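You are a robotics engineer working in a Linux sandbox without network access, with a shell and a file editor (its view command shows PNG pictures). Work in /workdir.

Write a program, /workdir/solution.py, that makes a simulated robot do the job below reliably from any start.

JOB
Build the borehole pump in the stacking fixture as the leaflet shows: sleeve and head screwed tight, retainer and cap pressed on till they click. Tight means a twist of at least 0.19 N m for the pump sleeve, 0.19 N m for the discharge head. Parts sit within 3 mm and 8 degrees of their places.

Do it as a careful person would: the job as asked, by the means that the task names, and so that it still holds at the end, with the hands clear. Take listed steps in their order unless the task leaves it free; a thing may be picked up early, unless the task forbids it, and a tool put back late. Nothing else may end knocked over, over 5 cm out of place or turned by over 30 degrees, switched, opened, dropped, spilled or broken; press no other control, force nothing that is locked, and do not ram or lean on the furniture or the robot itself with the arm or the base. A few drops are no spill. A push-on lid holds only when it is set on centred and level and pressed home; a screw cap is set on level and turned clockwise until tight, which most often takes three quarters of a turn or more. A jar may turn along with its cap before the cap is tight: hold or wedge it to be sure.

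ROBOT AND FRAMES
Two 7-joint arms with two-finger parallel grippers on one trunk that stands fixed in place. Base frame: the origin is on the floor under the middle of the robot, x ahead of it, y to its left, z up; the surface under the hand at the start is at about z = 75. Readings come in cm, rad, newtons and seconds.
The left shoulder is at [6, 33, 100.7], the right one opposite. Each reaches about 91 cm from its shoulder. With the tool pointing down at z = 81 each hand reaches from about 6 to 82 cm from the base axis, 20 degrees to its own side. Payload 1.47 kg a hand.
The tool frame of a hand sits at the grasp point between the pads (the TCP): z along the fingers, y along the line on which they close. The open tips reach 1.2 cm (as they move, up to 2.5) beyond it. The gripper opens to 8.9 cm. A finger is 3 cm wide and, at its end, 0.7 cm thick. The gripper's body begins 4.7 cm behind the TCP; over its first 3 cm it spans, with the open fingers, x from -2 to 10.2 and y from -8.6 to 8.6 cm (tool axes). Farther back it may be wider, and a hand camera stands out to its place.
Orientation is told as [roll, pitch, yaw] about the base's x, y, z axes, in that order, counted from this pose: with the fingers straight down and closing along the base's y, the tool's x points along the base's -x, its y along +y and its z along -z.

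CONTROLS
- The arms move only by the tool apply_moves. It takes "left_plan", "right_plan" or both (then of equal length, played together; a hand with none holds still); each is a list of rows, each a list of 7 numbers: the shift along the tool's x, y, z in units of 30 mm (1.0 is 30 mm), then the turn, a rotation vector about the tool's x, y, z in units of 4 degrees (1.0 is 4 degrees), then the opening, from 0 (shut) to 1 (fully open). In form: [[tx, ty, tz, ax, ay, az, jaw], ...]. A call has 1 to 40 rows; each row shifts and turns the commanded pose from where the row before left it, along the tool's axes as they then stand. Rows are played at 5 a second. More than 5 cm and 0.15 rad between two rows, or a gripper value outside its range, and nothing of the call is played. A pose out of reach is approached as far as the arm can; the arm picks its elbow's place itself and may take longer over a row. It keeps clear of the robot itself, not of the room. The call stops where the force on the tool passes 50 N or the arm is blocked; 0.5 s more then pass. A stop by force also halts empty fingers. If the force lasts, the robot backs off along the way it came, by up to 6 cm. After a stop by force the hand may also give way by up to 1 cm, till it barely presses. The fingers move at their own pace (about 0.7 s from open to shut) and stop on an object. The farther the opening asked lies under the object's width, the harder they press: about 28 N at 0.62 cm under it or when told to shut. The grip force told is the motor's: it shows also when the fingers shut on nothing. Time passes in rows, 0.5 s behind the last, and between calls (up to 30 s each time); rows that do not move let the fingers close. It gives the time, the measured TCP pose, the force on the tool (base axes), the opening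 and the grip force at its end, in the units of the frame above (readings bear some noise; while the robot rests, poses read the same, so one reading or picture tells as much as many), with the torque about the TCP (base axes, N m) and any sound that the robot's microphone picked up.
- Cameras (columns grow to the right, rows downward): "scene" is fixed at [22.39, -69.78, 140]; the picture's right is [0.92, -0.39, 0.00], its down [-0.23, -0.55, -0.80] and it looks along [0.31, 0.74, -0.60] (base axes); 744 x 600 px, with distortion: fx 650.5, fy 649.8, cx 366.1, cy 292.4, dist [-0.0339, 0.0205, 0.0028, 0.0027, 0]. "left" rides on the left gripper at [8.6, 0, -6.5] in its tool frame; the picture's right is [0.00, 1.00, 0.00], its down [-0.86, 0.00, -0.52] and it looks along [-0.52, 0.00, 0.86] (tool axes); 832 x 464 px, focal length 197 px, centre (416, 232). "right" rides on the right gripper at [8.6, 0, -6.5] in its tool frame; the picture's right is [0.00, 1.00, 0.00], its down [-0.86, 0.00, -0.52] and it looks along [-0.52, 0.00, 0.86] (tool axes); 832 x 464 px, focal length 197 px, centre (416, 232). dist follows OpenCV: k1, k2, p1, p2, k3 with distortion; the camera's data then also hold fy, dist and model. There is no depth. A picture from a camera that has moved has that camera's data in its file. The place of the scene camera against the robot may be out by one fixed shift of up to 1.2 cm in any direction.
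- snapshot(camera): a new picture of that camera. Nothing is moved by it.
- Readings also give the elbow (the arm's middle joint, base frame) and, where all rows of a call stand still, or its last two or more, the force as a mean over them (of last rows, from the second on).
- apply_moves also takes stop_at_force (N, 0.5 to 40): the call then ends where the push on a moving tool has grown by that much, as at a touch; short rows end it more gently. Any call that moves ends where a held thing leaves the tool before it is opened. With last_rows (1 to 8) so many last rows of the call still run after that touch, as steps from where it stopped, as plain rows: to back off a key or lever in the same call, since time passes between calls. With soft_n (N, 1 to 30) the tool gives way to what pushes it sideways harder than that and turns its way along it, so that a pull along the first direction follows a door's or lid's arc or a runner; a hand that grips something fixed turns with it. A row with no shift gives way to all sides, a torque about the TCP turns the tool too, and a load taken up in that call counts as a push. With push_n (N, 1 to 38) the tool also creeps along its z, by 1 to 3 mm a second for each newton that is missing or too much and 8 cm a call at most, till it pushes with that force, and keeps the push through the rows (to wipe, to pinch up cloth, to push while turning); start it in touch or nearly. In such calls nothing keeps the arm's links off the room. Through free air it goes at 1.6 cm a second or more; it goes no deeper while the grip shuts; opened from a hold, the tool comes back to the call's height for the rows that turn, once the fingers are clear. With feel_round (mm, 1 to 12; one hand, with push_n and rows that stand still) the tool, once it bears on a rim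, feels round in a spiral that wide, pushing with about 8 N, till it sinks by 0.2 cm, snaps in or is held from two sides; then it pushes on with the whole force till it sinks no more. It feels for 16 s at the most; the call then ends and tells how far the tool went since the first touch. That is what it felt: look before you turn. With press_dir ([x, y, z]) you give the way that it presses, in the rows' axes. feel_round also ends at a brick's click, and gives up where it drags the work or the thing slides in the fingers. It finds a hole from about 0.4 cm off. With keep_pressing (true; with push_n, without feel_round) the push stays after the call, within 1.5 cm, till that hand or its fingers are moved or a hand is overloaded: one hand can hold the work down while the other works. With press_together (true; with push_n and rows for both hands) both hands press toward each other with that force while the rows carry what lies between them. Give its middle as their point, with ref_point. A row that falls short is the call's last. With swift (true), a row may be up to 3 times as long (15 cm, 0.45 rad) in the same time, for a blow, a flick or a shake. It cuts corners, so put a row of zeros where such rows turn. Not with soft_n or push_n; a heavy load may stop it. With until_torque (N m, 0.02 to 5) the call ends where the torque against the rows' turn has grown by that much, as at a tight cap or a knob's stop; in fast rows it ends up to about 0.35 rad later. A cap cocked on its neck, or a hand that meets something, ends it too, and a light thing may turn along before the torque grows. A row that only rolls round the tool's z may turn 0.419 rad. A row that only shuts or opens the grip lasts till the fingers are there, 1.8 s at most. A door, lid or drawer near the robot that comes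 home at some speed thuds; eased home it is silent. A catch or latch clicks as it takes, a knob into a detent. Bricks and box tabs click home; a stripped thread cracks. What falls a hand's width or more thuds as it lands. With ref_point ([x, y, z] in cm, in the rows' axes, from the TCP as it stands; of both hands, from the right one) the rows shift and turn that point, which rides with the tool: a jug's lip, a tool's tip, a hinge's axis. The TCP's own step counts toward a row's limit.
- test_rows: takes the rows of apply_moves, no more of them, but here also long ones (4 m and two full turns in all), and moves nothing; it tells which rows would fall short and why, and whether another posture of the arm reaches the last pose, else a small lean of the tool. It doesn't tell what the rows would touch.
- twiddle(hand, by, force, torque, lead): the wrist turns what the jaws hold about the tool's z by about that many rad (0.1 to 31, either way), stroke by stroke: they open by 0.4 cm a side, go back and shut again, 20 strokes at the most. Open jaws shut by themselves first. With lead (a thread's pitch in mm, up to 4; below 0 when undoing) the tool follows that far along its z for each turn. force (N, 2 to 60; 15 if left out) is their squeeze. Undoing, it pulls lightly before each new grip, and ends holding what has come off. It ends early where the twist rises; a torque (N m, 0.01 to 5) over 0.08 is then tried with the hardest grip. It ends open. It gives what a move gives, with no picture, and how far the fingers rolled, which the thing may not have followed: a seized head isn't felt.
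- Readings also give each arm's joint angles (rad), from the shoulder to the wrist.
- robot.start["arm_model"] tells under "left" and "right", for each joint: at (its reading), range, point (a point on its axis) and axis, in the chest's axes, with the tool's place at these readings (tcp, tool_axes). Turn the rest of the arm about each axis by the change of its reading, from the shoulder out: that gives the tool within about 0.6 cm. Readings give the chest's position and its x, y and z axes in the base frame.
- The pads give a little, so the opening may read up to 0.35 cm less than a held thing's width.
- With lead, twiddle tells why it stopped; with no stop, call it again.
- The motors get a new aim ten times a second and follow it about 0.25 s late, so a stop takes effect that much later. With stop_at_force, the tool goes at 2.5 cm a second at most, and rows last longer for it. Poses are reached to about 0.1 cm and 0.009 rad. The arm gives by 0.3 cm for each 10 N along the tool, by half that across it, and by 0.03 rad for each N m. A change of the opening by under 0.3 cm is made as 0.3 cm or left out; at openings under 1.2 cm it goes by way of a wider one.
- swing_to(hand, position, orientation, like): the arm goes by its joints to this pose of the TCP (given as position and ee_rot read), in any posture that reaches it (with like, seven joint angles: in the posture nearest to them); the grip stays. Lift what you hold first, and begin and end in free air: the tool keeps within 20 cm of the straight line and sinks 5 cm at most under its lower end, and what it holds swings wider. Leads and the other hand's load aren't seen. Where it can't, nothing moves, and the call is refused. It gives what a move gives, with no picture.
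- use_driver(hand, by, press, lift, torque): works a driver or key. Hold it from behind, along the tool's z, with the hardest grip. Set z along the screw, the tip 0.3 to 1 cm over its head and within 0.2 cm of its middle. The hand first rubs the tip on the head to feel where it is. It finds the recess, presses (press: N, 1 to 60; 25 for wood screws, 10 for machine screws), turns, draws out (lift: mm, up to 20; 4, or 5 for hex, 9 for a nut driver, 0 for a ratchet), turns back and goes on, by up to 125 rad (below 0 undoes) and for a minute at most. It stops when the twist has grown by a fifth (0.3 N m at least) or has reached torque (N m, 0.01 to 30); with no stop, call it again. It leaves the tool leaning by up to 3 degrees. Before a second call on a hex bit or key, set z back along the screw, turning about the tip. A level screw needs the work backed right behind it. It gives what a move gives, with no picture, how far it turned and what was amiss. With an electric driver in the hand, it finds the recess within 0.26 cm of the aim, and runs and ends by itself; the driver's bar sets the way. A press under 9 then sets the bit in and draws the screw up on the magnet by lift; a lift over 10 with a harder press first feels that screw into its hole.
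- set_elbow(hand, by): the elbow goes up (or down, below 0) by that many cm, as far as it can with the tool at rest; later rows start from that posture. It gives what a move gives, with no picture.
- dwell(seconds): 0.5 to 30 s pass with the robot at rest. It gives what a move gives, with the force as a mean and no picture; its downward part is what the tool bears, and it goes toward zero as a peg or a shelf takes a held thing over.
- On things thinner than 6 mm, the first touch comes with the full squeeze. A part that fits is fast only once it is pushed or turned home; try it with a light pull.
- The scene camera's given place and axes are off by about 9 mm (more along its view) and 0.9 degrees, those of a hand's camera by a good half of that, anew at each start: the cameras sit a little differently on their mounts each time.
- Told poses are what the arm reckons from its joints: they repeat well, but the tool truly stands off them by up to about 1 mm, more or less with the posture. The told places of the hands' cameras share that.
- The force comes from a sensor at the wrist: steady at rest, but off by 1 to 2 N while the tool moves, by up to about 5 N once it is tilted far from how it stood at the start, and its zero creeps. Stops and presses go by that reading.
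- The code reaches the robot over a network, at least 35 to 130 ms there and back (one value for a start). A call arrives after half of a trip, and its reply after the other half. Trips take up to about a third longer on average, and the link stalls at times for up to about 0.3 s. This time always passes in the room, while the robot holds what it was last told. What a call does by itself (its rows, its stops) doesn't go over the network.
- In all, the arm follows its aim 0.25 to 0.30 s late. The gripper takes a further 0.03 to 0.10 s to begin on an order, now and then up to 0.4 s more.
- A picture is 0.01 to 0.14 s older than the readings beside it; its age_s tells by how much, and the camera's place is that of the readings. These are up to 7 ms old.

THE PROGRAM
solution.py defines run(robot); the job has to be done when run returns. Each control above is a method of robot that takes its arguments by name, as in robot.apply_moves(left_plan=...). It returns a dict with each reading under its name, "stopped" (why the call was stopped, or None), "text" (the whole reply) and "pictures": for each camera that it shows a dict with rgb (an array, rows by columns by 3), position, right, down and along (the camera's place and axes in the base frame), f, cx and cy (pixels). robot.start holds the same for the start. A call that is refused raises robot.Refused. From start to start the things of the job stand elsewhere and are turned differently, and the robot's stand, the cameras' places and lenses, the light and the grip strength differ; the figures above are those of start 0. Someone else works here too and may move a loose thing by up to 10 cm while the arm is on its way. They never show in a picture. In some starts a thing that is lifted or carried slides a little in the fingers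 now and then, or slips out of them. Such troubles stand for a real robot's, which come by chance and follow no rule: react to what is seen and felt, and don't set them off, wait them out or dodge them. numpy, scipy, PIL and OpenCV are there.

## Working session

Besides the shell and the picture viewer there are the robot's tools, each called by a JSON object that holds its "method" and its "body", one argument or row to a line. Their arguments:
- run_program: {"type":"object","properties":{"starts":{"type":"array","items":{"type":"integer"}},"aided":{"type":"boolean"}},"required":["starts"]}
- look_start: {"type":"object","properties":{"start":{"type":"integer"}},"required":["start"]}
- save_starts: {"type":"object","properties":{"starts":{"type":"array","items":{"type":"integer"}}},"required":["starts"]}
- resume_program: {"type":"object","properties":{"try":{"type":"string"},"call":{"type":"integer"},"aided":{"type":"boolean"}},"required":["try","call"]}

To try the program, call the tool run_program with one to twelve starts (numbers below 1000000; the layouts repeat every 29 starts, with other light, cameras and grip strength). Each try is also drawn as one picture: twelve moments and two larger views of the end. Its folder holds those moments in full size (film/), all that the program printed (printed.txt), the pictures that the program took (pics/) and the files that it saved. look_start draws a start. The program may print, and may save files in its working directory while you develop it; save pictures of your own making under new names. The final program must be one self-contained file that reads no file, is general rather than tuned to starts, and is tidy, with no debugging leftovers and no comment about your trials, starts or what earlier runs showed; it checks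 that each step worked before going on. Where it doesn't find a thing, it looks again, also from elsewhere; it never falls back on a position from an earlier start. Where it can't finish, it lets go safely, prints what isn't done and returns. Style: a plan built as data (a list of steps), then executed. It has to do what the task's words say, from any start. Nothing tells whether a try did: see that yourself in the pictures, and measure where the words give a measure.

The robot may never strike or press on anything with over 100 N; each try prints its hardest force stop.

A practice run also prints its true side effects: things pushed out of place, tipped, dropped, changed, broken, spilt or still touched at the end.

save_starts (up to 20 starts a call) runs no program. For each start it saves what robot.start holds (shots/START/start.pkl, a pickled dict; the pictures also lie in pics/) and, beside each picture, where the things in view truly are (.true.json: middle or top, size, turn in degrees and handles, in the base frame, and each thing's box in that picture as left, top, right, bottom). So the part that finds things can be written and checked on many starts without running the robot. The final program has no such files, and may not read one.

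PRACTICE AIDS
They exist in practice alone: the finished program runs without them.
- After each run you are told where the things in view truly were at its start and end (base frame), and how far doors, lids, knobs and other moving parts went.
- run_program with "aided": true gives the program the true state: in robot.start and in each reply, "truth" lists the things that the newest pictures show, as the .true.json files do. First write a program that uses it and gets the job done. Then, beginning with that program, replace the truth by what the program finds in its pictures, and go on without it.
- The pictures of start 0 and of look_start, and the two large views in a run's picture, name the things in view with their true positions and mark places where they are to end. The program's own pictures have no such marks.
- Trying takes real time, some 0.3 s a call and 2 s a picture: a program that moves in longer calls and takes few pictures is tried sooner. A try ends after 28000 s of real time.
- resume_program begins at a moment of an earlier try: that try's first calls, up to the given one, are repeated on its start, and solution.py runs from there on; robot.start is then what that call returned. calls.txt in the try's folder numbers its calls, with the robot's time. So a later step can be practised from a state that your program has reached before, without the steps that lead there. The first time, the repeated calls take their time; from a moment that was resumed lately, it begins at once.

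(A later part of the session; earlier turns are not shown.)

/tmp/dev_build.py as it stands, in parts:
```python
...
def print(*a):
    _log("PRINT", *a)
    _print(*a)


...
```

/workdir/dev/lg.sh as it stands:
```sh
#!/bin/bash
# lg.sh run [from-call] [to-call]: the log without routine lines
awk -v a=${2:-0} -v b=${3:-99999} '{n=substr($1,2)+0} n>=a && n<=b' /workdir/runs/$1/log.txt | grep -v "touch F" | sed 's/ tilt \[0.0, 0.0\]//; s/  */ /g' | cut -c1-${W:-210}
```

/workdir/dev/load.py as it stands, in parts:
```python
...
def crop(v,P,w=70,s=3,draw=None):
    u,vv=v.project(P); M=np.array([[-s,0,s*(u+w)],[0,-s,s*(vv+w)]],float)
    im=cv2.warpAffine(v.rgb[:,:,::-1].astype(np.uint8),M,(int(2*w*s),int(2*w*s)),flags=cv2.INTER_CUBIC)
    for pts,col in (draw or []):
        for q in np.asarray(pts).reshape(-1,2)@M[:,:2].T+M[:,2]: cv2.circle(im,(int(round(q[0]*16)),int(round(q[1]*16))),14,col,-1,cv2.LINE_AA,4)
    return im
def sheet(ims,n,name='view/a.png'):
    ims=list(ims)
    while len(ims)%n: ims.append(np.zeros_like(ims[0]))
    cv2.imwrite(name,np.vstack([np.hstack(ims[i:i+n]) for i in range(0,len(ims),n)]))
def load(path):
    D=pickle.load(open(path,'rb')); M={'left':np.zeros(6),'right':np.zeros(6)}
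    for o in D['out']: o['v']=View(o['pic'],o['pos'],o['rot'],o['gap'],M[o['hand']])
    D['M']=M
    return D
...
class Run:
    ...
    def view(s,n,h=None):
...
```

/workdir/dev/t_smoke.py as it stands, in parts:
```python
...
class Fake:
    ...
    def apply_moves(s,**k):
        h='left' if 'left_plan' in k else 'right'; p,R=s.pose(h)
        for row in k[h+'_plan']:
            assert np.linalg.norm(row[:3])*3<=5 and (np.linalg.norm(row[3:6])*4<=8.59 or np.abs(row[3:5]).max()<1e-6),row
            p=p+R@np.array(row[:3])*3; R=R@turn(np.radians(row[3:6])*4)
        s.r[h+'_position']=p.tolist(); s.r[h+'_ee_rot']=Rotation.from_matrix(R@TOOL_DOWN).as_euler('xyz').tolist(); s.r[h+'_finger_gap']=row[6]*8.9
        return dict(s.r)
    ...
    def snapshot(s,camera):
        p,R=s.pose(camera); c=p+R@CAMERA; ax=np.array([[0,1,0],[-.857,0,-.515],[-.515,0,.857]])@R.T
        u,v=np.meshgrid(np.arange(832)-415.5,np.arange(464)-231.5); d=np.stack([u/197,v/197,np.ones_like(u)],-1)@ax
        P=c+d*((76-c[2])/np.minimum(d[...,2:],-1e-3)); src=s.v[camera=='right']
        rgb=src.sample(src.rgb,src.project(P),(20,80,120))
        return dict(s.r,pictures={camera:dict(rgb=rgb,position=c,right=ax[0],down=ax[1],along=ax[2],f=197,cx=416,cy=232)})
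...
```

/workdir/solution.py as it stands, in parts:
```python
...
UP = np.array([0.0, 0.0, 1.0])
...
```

View /workdir/view/a.png

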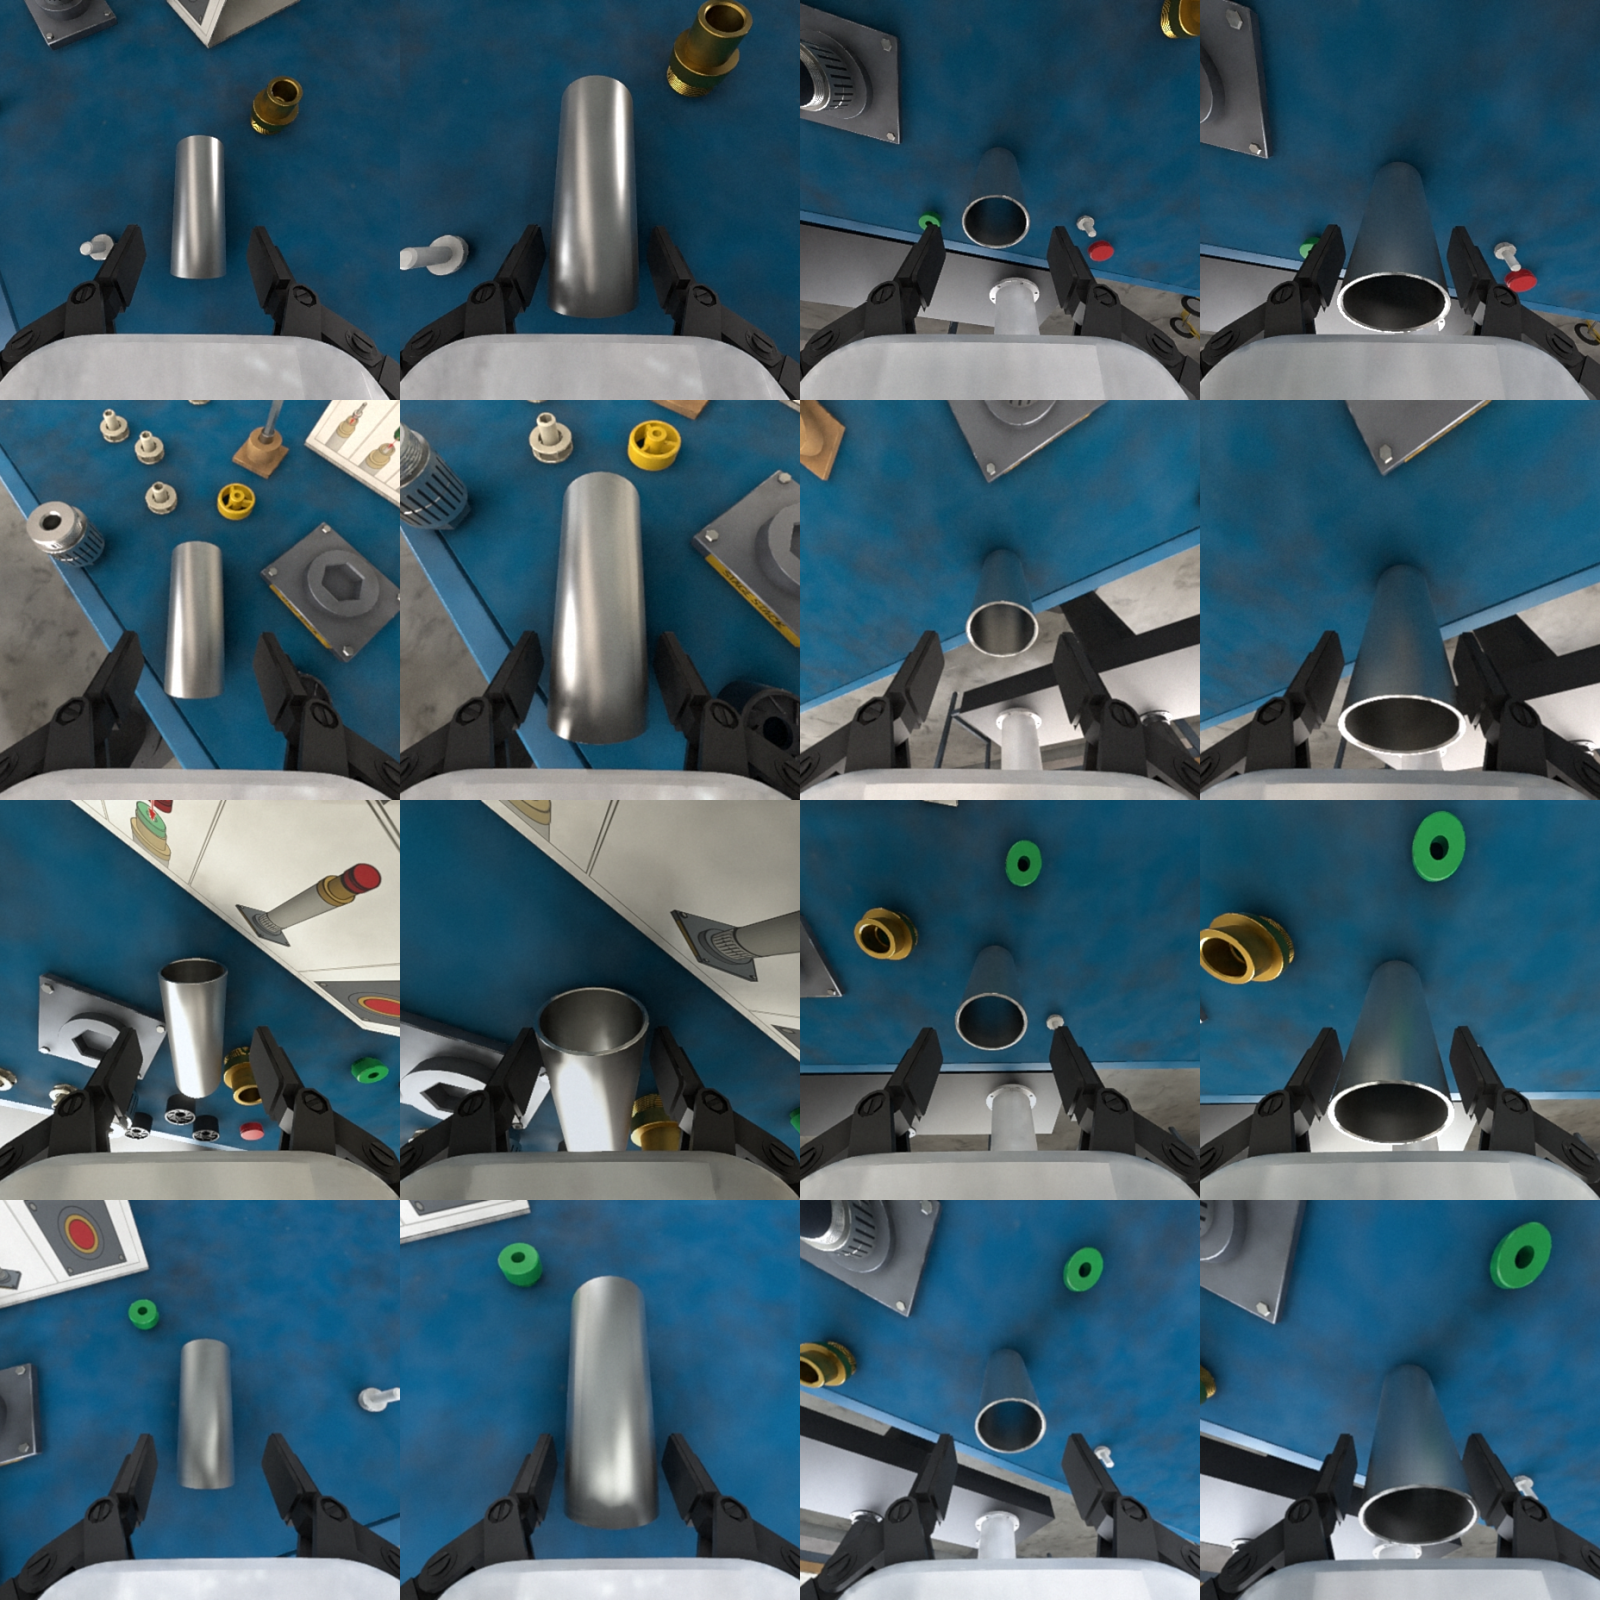

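```bash
cd /workdir; cat > /tmp/a.py <<'E'
exec(open('dev/load.py').read())
ims=[]
for name,ns in (('012_start3',(243,257,266)),('012_start5',(247,262,288)),('012_start7',(248,263,272)),('012_start8',(246,260,269))):
    r=Run(name)
    for n in ns[:2]:
        v=r.view(n); t=[t for t in v.truth if 'sleeve' in t['name']][0]
        im=crop(v,np.r_[t['centre'][:2],t['foot_top_z'][1]],80,2.5)
        ims.append((255*(im/255.)**0.55).astype(np.uint8))
sheet(ims,4)
E
python /tmp/a.py; ls view pics | head -60
```

```text
pics:

view:
a.png
b.png
leaf.png
m0.png
m1.png
m2.png
```

View /workdir/view/a.png

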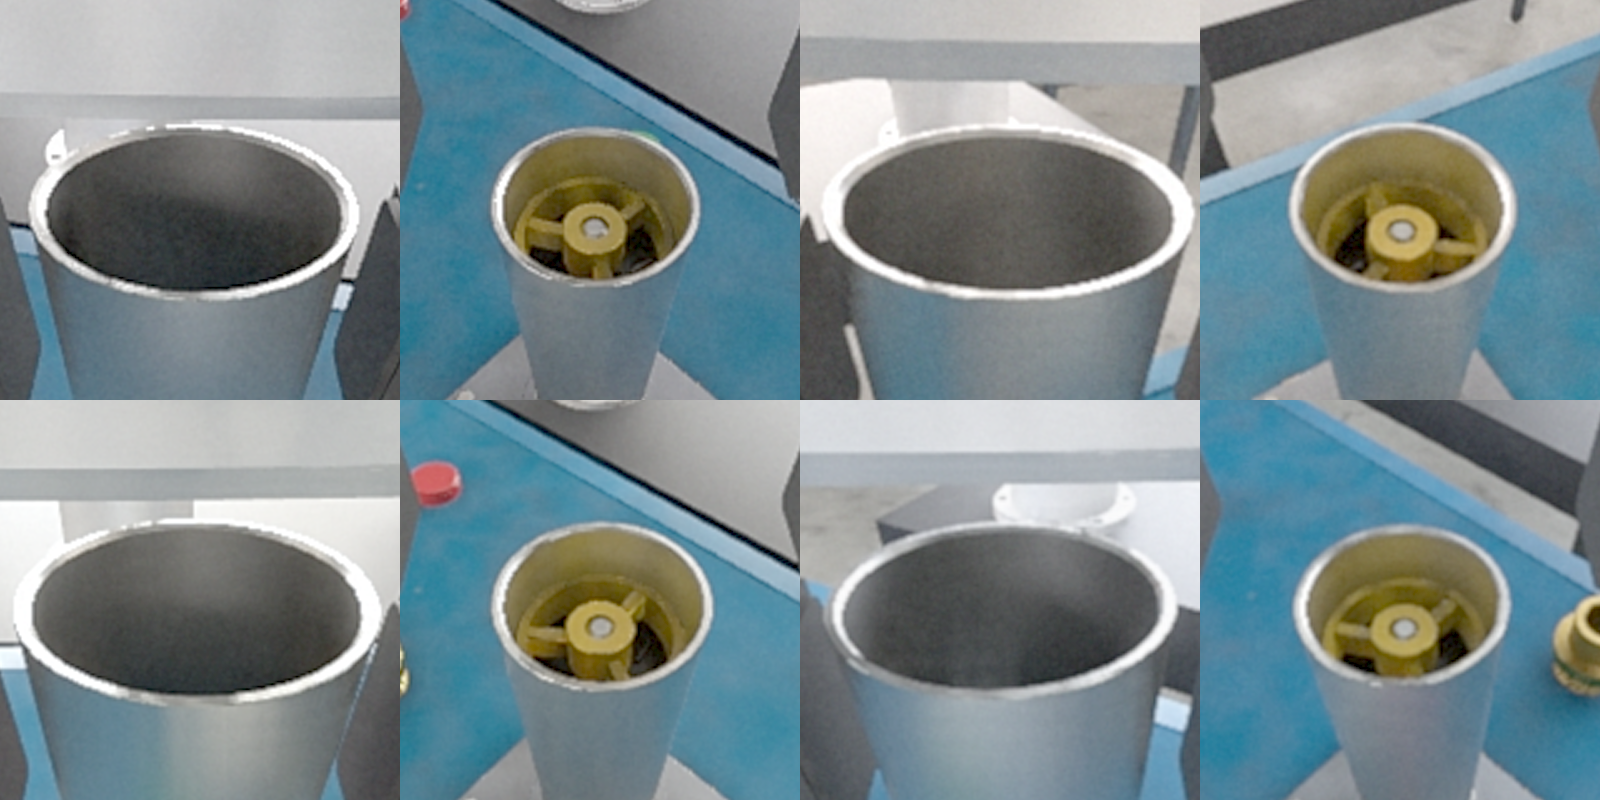

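View /workdir/view/leaf.png

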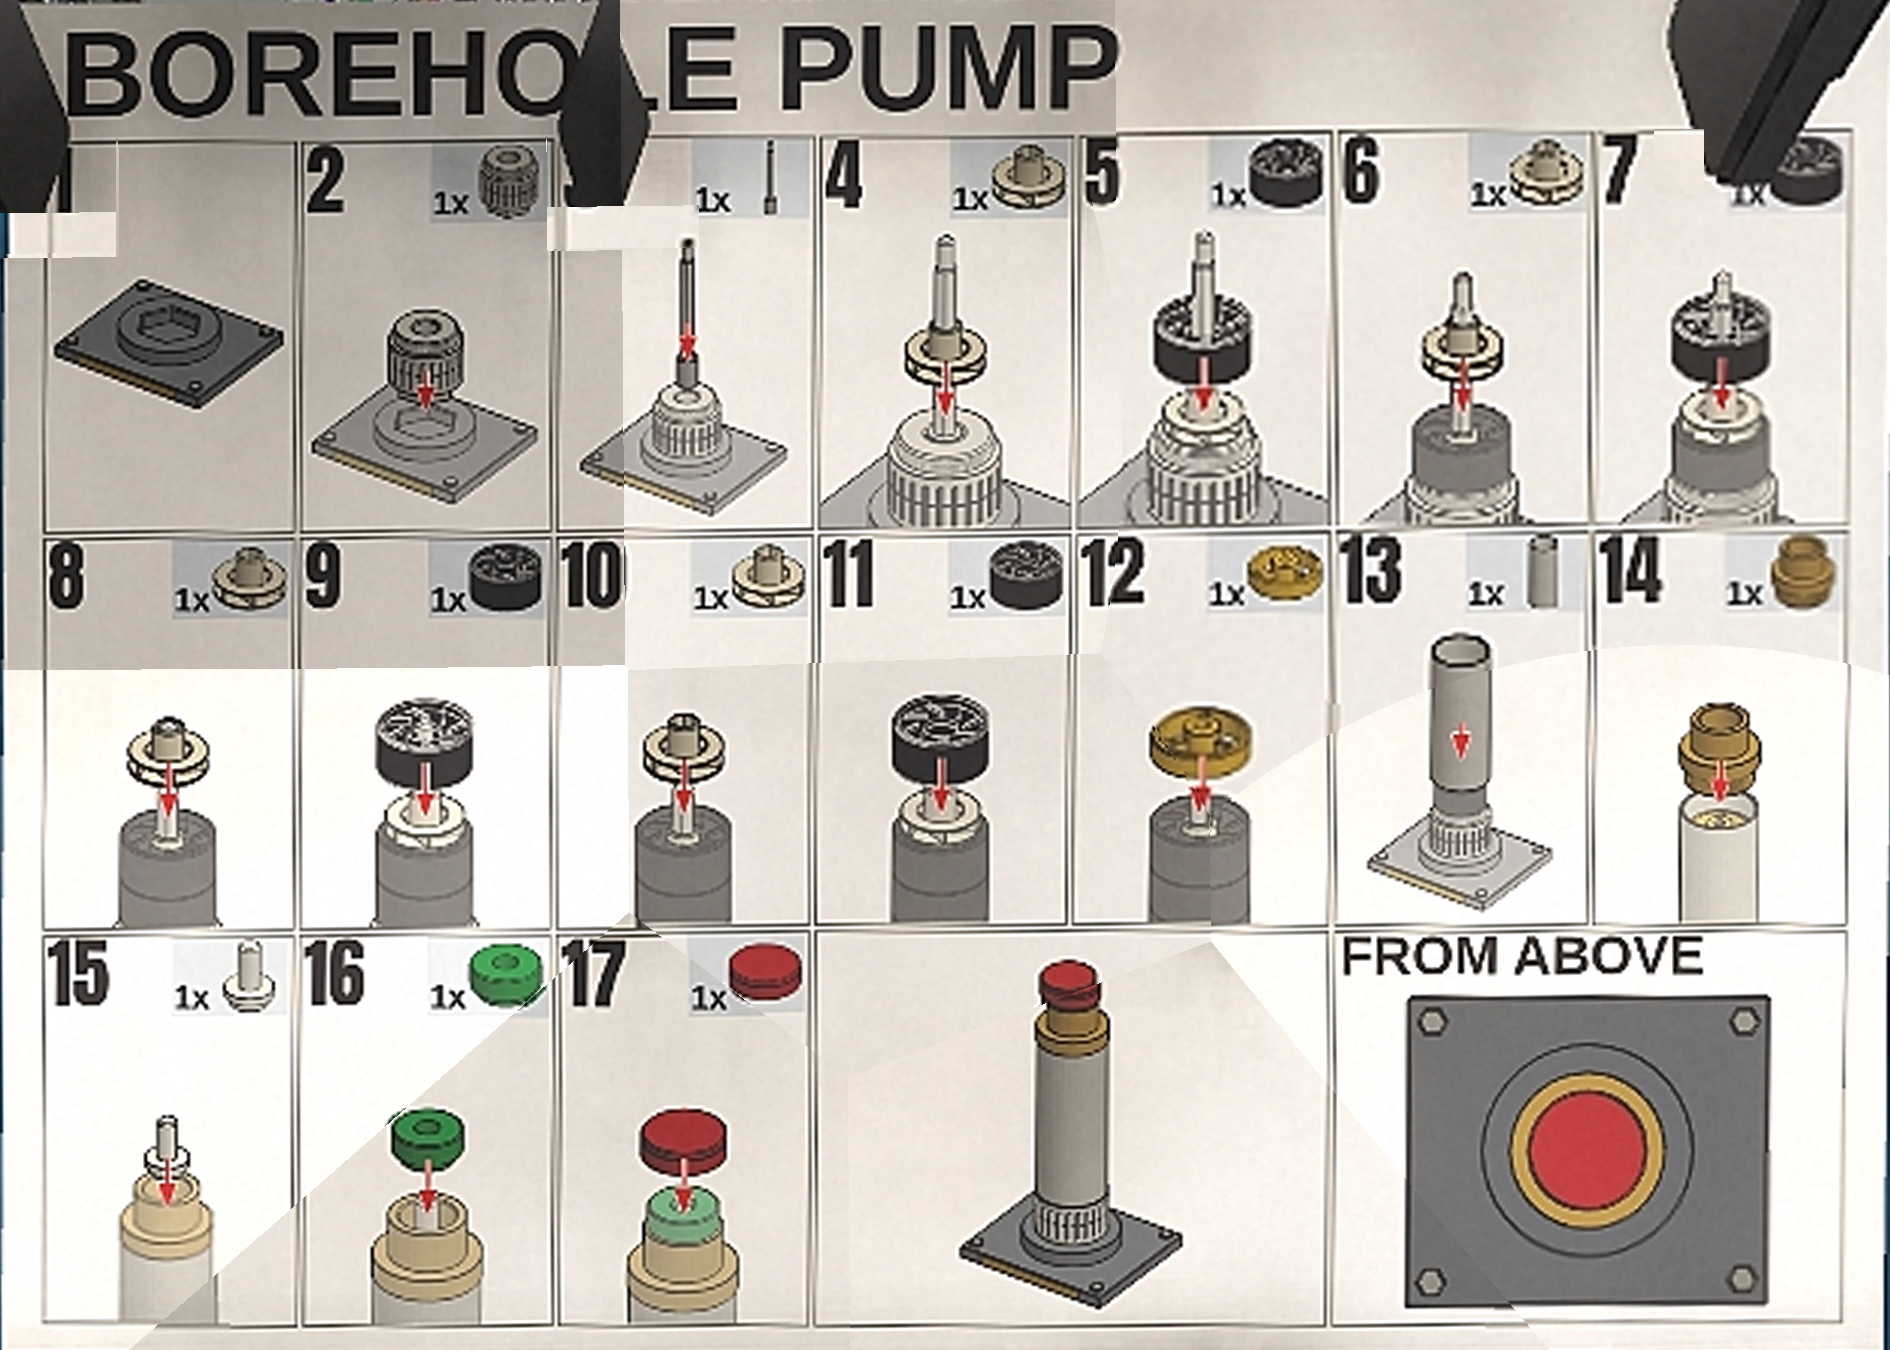

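```bash
cd /workdir; for s in 5 7; do W=120 dev/lg.sh 012_start$s 26 44 | grep -E "choose|lowered"; done; python - <<'E'
import pickle
for s in (5,7):
    R=pickle.load(open(f'/workdir/runs/012_start{s}/replies.pkl','rb'))
    for n in range(38,44):
        name,kw,rep=R[n]; h='left' if s==5 else 'right'
        if name!='snapshot': print(s,n,list(kw)[0],rep[h+'_position'],rep[h+'_ee_rot'],rep[h+'_finger_gap'])
        else: print(s,n,[(t['centre'],t['tilt']) for t in rep['truth'] if 'sleeve' in t['name']])
E
```

```text
[26 70s] choose left sleeve [52.6, 17.1, 77.7] spin 180 lean 0.79
[38 93s] lowered to 0.03 off axis [-14.96, 9.97] F [-0.3, -0.1, -3.2] gap 5.44
[40 96s] choose left housing [42.7, 27.7, 75.0] spin 165 lean 0.00
[26 69s] choose right sleeve [44.1, -11.9, 77.7] spin 180 lean -1.57
[40 99s] lowered to -0.06 off axis [-1.02, -30.03] F [-0.7, 0.2, 1.4] gap 5.36
[42 102s] choose right housing [32.6, -4.7, 75.0] spin 225 lean 0.00
5 38 left_plan [48.21, 14.9, 86.13] [-0.002, -0.794, 2.62] 5.44
5 39 left_plan [48.19, 14.9, 86.12] [-0.002, -0.794, 2.62] 6.99
5 40 left_plan [48.24, 14.95, 93.67] [-0.002, -0.794, 2.62] 6.99
5 41 left_plan [49.35, 29.03, 83.39] [-0.002, -0.45, -2.935] 6.99
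5 42 [([47.9, 15.0, 81.7], 180)]
5 43 left_plan [42.4, 27.54, 84.18] [-0.002, -0.002, 2.876] 7.58
7 38 right_plan [42.08, -30.33, 86.05] [-3.122, 1.554, 1.854] 5.36
7 39 right_plan [42.03, -30.24, 85.97] [-3.117, 1.553, 1.859] 5.36
7 40 right_plan [42.01, -30.26, 84.94] [-3.035, 1.553, 1.939] 5.36
7 41 right_plan [42.01, -30.26, 84.94] [-3.04, 1.553, 1.935] 6.92
7 42 right_plan [42.03, -30.32, 97.49] [-3.04, 1.553, 1.935] 6.92
7 43 right_plan [37.35, 0.25, 83.41] [0.003, -0.447, -2.326] 6.92
```

```bash
cd /workdir; cat > dev/raw.py <<'E'
import numpy as np
from scipy.spatial.transform import Rotation
DOWN=np.diag([-1.,1,-1]); UP=np.array([0,0,1.]); CAM=np.array([8.6,0,-6.5])
turn=lambda v: Rotation.from_rotvec(v).as_matrix()
attitude=lambda yaw,lean=0: turn(yaw*UP)@turn([0,-lean,0])@DOWN
class Raw:
    def __init__(s,robot,h,jaw): s.robot,s.h,s.r,s.jaw=robot,h,robot.start,jaw
    pos=property(lambda s: np.array(s.r[s.h+'_position']))
    rot=property(lambda s: Rotation.from_euler('xyz',s.r[s.h+'_ee_rot']).as_matrix()@DOWN)
    force=property(lambda s: s.r[s.h+'_force'])
    def mv(s,rows,**k):
        s.r=s.robot.apply_moves(**{s.h+'_plan':[list(map(float,r))+[s.jaw/8.9] for r in rows]},**k); return s.r
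    def goto(s,p,R=None,step=3,**k):
        p0,R0=s.pos,s.rot; R=R0 if R is None else R; a=Rotation.from_matrix(R0.T@R).as_rotvec()
        n=int(max(np.linalg.norm(p-p0)/step,np.linalg.norm(a)/0.14))+1
        return s.mv([list((p-p0)/n@(R0@turn(a*i/n))/3)+list(np.degrees(a)/n/4) for i in range(n)]+[[0]*6]*(n<40),**k)
    def grip(s,j): s.jaw=j; return s.mv([[0]*6]*2)
    def extra(s): return ' | '.join(l[:100] for l in s.r['text'].split('\n') if not l.startswith(('left','right','chest','time_s','truth')))
E
cat dev/raw.py - > solution.py <<'E'
def run(robot):
    five=robot.start['time_s']<99
    h=Raw(robot,'left' if five else 'right',7.0); top=np.array([47.9,15.0,88.4]) if five else np.array([42.0,-30.0,88.4])
    yaw=2.62 if five else -2.6
    h.goto(h.pos+6*UP); h.goto(top+[0,0,10],attitude(yaw,0.0))
    out=np.array([np.cos(yaw),np.sin(yaw),0])
    for lean,off,z in ((0.45,0,4.2),(0.3,-1,2.8),(0.0,-3.0,2.8),(0.0,-6.5,1.0)):
        R=attitude(yaw,lean); p=top+off*out+z*UP-R@CAM
        h.goto(p+3*UP,R); h.goto(p,R,step=0.5,stop_at_force=5); robot.snapshot(camera=h.h); h.goto(h.pos+3*UP)
E
```

```text
(no output)
```

{"method": "resume_program", "body": {
  "try": "012_start5",
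  "call": 40
}}

```text
start 5: the program ran to its end; ended at 119 s after 18 calls; force stops 0; side effects: none; picture: runs/013_start5/film.png
truly, at the start (base frame, cm): intake housing middle [42.5, 27.5, 77.8], turned -157.0 degrees; pump shaft middle [70.5, 25.2, 82.5], turned -73.0 degrees; stage impeller middle [71.6, 41.3, 76.2], turned 58.0 degrees; stage diffuser middle [71.0, -15.5, 76.2], turned -75.0 degrees; stage impeller middle [56.2, 42.8, 76.2], turned 143.0 degrees; stage diffuser middle [52.9, -28.4, 76.2], turned 168.0 degrees; stage impeller middle [54.4, 27.7, 76.2], turned -57.0 degrees; stage diffuser middle [57.4, -13.4, 76.2], turned 54.0 degrees; stage impeller middle [58.0, 36.0, 76.2], turned -177.0 degrees; stage diffuser middle [51.1, -0.6, 76.2], turned 137.0 degrees; top bearing middle [62.0, 21.1, 75.8], turned 66.0 degrees; valve poppet middle [44.1, -10.0, 76.8], turned 124.0 degrees; pump sleeve middle [48.0, 11.9, 77.7], turned 51.0 degrees; discharge head middle [66.9, -40.2, 77.5], turned 112.0 degrees; valve retainer middle [81.1, -30.2, 75.9], turned -152.0 degrees; outlet cap middle [69.1, -25.6, 75.6], turned 164.0 degrees
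truly, at the end (base frame, cm): intake housing middle [42.5, 27.5, 77.8], turned -157.0 degrees; pump shaft middle [70.5, 25.2, 82.5], turned -73.0 degrees; stage impeller middle [71.6, 41.3, 76.2], turned 58.0 degrees; stage diffuser middle [71.0, -15.5, 76.2], turned -75.0 degrees; stage impeller middle [56.2, 42.8, 76.2], turned 143.0 degrees; stage diffuser middle [52.9, -28.4, 76.2], turned 168.0 degrees; stage impeller middle [54.4, 27.7, 76.2], turned -57.0 degrees; stage diffuser middle [57.4, -13.4, 76.2], turned 54.0 degrees; stage impeller middle [58.0, 36.0, 76.2], turned -177.0 degrees; stage diffuser middle [51.1, -0.6, 76.2], turned 137.0 degrees; top bearing middle [62.0, 21.1, 75.8], turned 66.0 degrees; valve poppet middle [44.1, -10.0, 76.8], turned 124.0 degrees; pump sleeve middle [47.9, 15.0, 81.7], turned -30.0 degrees; discharge head middle [66.9, -40.2, 77.5], turned 112.0 degrees; valve retainer middle [81.1, -30.2, 75.9], turned -152.0 degrees; outlet cap middle [69.1, -25.6, 75.6], turned 164.0 degrees
```

{"method": "resume_program", "body": {
  "try": "012_start7",
  "call": 42
}}

```text
start 7: the program ran to its end; ended at 127 s after 18 calls; force stops 0; side effects: none; picture: runs/014_start7/film.png
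truly, at the start (base frame, cm): intake housing middle [32.7, -4.6, 77.8], turned 148.0 degrees; pump shaft middle [51.9, 15.7, 82.5], turned -103.0 degrees; stage impeller middle [35.6, 17.1, 76.2], turned 146.0 degrees; stage diffuser middle [33.1, -14.3, 76.2], turned -178.0 degrees; stage impeller middle [28.0, 2.9, 76.2], turned 180.0 degrees; stage diffuser middle [28.9, -21.0, 76.2], turned 95.0 degrees; stage impeller middle [28.0, 11.8, 76.2], turned 120.0 degrees; stage diffuser middle [24.5, -9.7, 76.2], turned -9.0 degrees; stage impeller middle [40.4, 31.9, 76.2], turned 14.0 degrees; stage diffuser middle [54.2, -43.7, 76.2], turned -120.0 degrees; top bearing middle [32.7, 33.6, 75.8], turned 110.0 degrees; valve poppet middle [32.1, -39.6, 76.8], turned 66.0 degrees; pump sleeve middle [50.1, -8.7, 77.7], turned 118.0 degrees; discharge head middle [46.4, -17.4, 77.5], turned -91.0 degrees; valve retainer middle [53.0, -32.9, 75.9], turned -154.0 degrees; outlet cap middle [30.6, -30.2, 75.6], turned 54.0 degrees
truly, at the end (base frame, cm): intake housing middle [32.7, -4.6, 77.8], turned 148.0 degrees; pump shaft middle [51.9, 15.7, 82.5], turned -103.0 degrees; stage impeller middle [35.6, 17.1, 76.2], turned 146.0 degrees; stage diffuser middle [33.1, -14.3, 76.2], turned -178.0 degrees; stage impeller middle [28.0, 2.9, 76.2], turned 180.0 degrees; stage diffuser middle [28.9, -21.0, 76.2], turned 95.0 degrees; stage impeller middle [28.0, 11.8, 76.2], turned 120.0 degrees; stage diffuser middle [24.5, -9.7, 76.2], turned -9.0 degrees; stage impeller middle [40.4, 31.9, 76.2], turned 14.0 degrees; stage diffuser middle [54.2, -43.7, 76.2], turned -120.0 degrees; top bearing middle [32.7, 33.6, 75.8], turned 110.0 degrees; valve poppet middle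 [32.1, -39.6, 76.8], turned 66.0 degrees; pump sleeve middle [41.9, -29.7, 81.7], turned -84.0 degrees; discharge head middle [46.4, -17.4, 77.5], turned -91.0 degrees; valve retainer middle [53.0, -32.9, 75.9], turned -154.0 degrees; outlet cap middle [30.6, -30.2, 75.6], turned 54.0 degrees
```

```bash
cd /workdir && ls && ls runs | tail -20 && ls runs/013_start5 runs/013_start5/pics runs/014_start7/pics && cat solution.py | tail -60 && wc -l src/*.py dev/*.py
```

```text
build.sh
dev
pics
runs
shots
solution.py
src
start0
view
008_start0
008_start1
008_start3
009_start0
009_start26
010_start0
010_start26
011_start26
012_start1
012_start10
012_start11
012_start12
012_start2
012_start3
012_start5
012_start6
012_start7
012_start8
013_start5
014_start7
runs/013_start5:
calls.txt
film
film.png
pics
printed.txt
solution.py

runs/013_start5/pics:
060_left.json
060_left.png
065_left.json
065_left.png
070_left.json
070_left.png
074_left.json
074_left.png

runs/014_start7/pics:
064_right.json
064_right.png
068_right.json
068_right.png
073_right.json
073_right.png
078_right.json
078_right.png
import numpy as np
from scipy.spatial.transform import Rotation
DOWN=np.diag([-1.,1,-1]); UP=np.array([0,0,1.]); CAM=np.array([8.6,0,-6.5])
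turn=lambda v: Rotation.from_rotvec(v).as_matrix()
attitude=lambda yaw,lean=0: turn(yaw*UP)@turn([0,-lean,0])@DOWN
class Raw:
    def __init__(s,robot,h,jaw): s.robot,s.h,s.r,s.jaw=robot,h,robot.start,jaw
    pos=property(lambda s: np.array(s.r[s.h+'_position']))
    rot=property(lambda s: Rotation.from_euler('xyz',s.r[s.h+'_ee_rot']).as_matrix()@DOWN)
    force=property(lambda s: s.r[s.h+'_force'])
    def mv(s,rows,**k):
        s.r=s.robot.apply_moves(**{s.h+'_plan':[list(map(float,r))+[s.jaw/8.9] for r in rows]},**k); return s.r
    def goto(s,p,R=None,step=3,**k):
        p0,R0=s.pos,s.rot; R=R0 if R is None else R; a=Rotation.from_matrix(R0.T@R).as_rotvec()
        n=int(max(np.linalg.norm(p-p0)/step,np.linalg.norm(a)/0.14))+1
        return s.mv([list((p-p0)/n@(R0@turn(a*i/n))/3)+list(np.degrees(a)/n/4) for i in range(n)]+[[0]*6]*(n<40),**k)
    def grip(s,j): s.jaw=j; return s.mv([[0]*6]*2)
    def extra(s): return ' | '.join(l[:100] for l in s.r['text'].split('\n') if not l.startswith(('left','right','chest','time_s','truth')))
def run(robot):
    five=robot.start['time_s']<99
    h=Raw(robot,'left' if five else 'right',7.0); top=np.array([47.9,15.0,88.4]) if five else np.array([42.0,-30.0,88.4])
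    yaw=2.62 if five else -2.6
    h.goto(h.pos+6*UP); h.goto(top+[0,0,10],attitude(yaw,0.0))
    out=np.array([np.cos(yaw),np.sin(yaw),0])
    for lean,off,z in ((0.45,0,4.2),(0.3,-1,2.8),(0.0,-3.0,2.8),(0.0,-6.5,1.0)):
        R=attitude(yaw,lean); p=top+off*out+z*UP-R@CAM
        h.goto(p+3*UP,R); h.goto(p,R,step=0.5,stop_at_force=5); robot.snapshot(camera=h.h); h.goto(h.pos+3*UP)
    49 src/a_head.py
    99 src/b_view.py
   177 src/c_survey.py
   169 src/d_fit.py
    50 src/d_shapes.py
   108 src/e_parts.py
   257 src/f_motion.py
   106 src/g_bench.py
   534 src/h_job.py
    44 dev/base.py
    31 dev/colors.py
    52 dev/dims.py
    26 dev/fake.py
    19 dev/grid.py
    25 dev/kin.py
    14 dev/lay.py
    51 dev/load.py
    13 dev/ortho.py
    18 dev/raw.py
    40 dev/t_plan.py
    27 dev/t_search.py
    23 dev/t_smoke.py
    27 dev/t_survey.py
    56 dev/x_collect.py
   115 dev/z_debug.py
  2130 total
```

```bash
cd /workdir && python3 -c "
import cv2,glob,numpy as np
rows=[]
for d in ['runs/013_start5/pics','runs/014_start7/pics']:
    ims=[cv2.imread(f) for f in sorted(glob.glob(d+'/*.png'))]
    rows.append(np.vstack([np.hstack(ims[:2]),np.hstack(ims[2:])]))
cv2.imwrite('view/a.png',rows[0]);cv2.imwrite('view/b.png',rows[1])
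"
```

```text
(no output)
```

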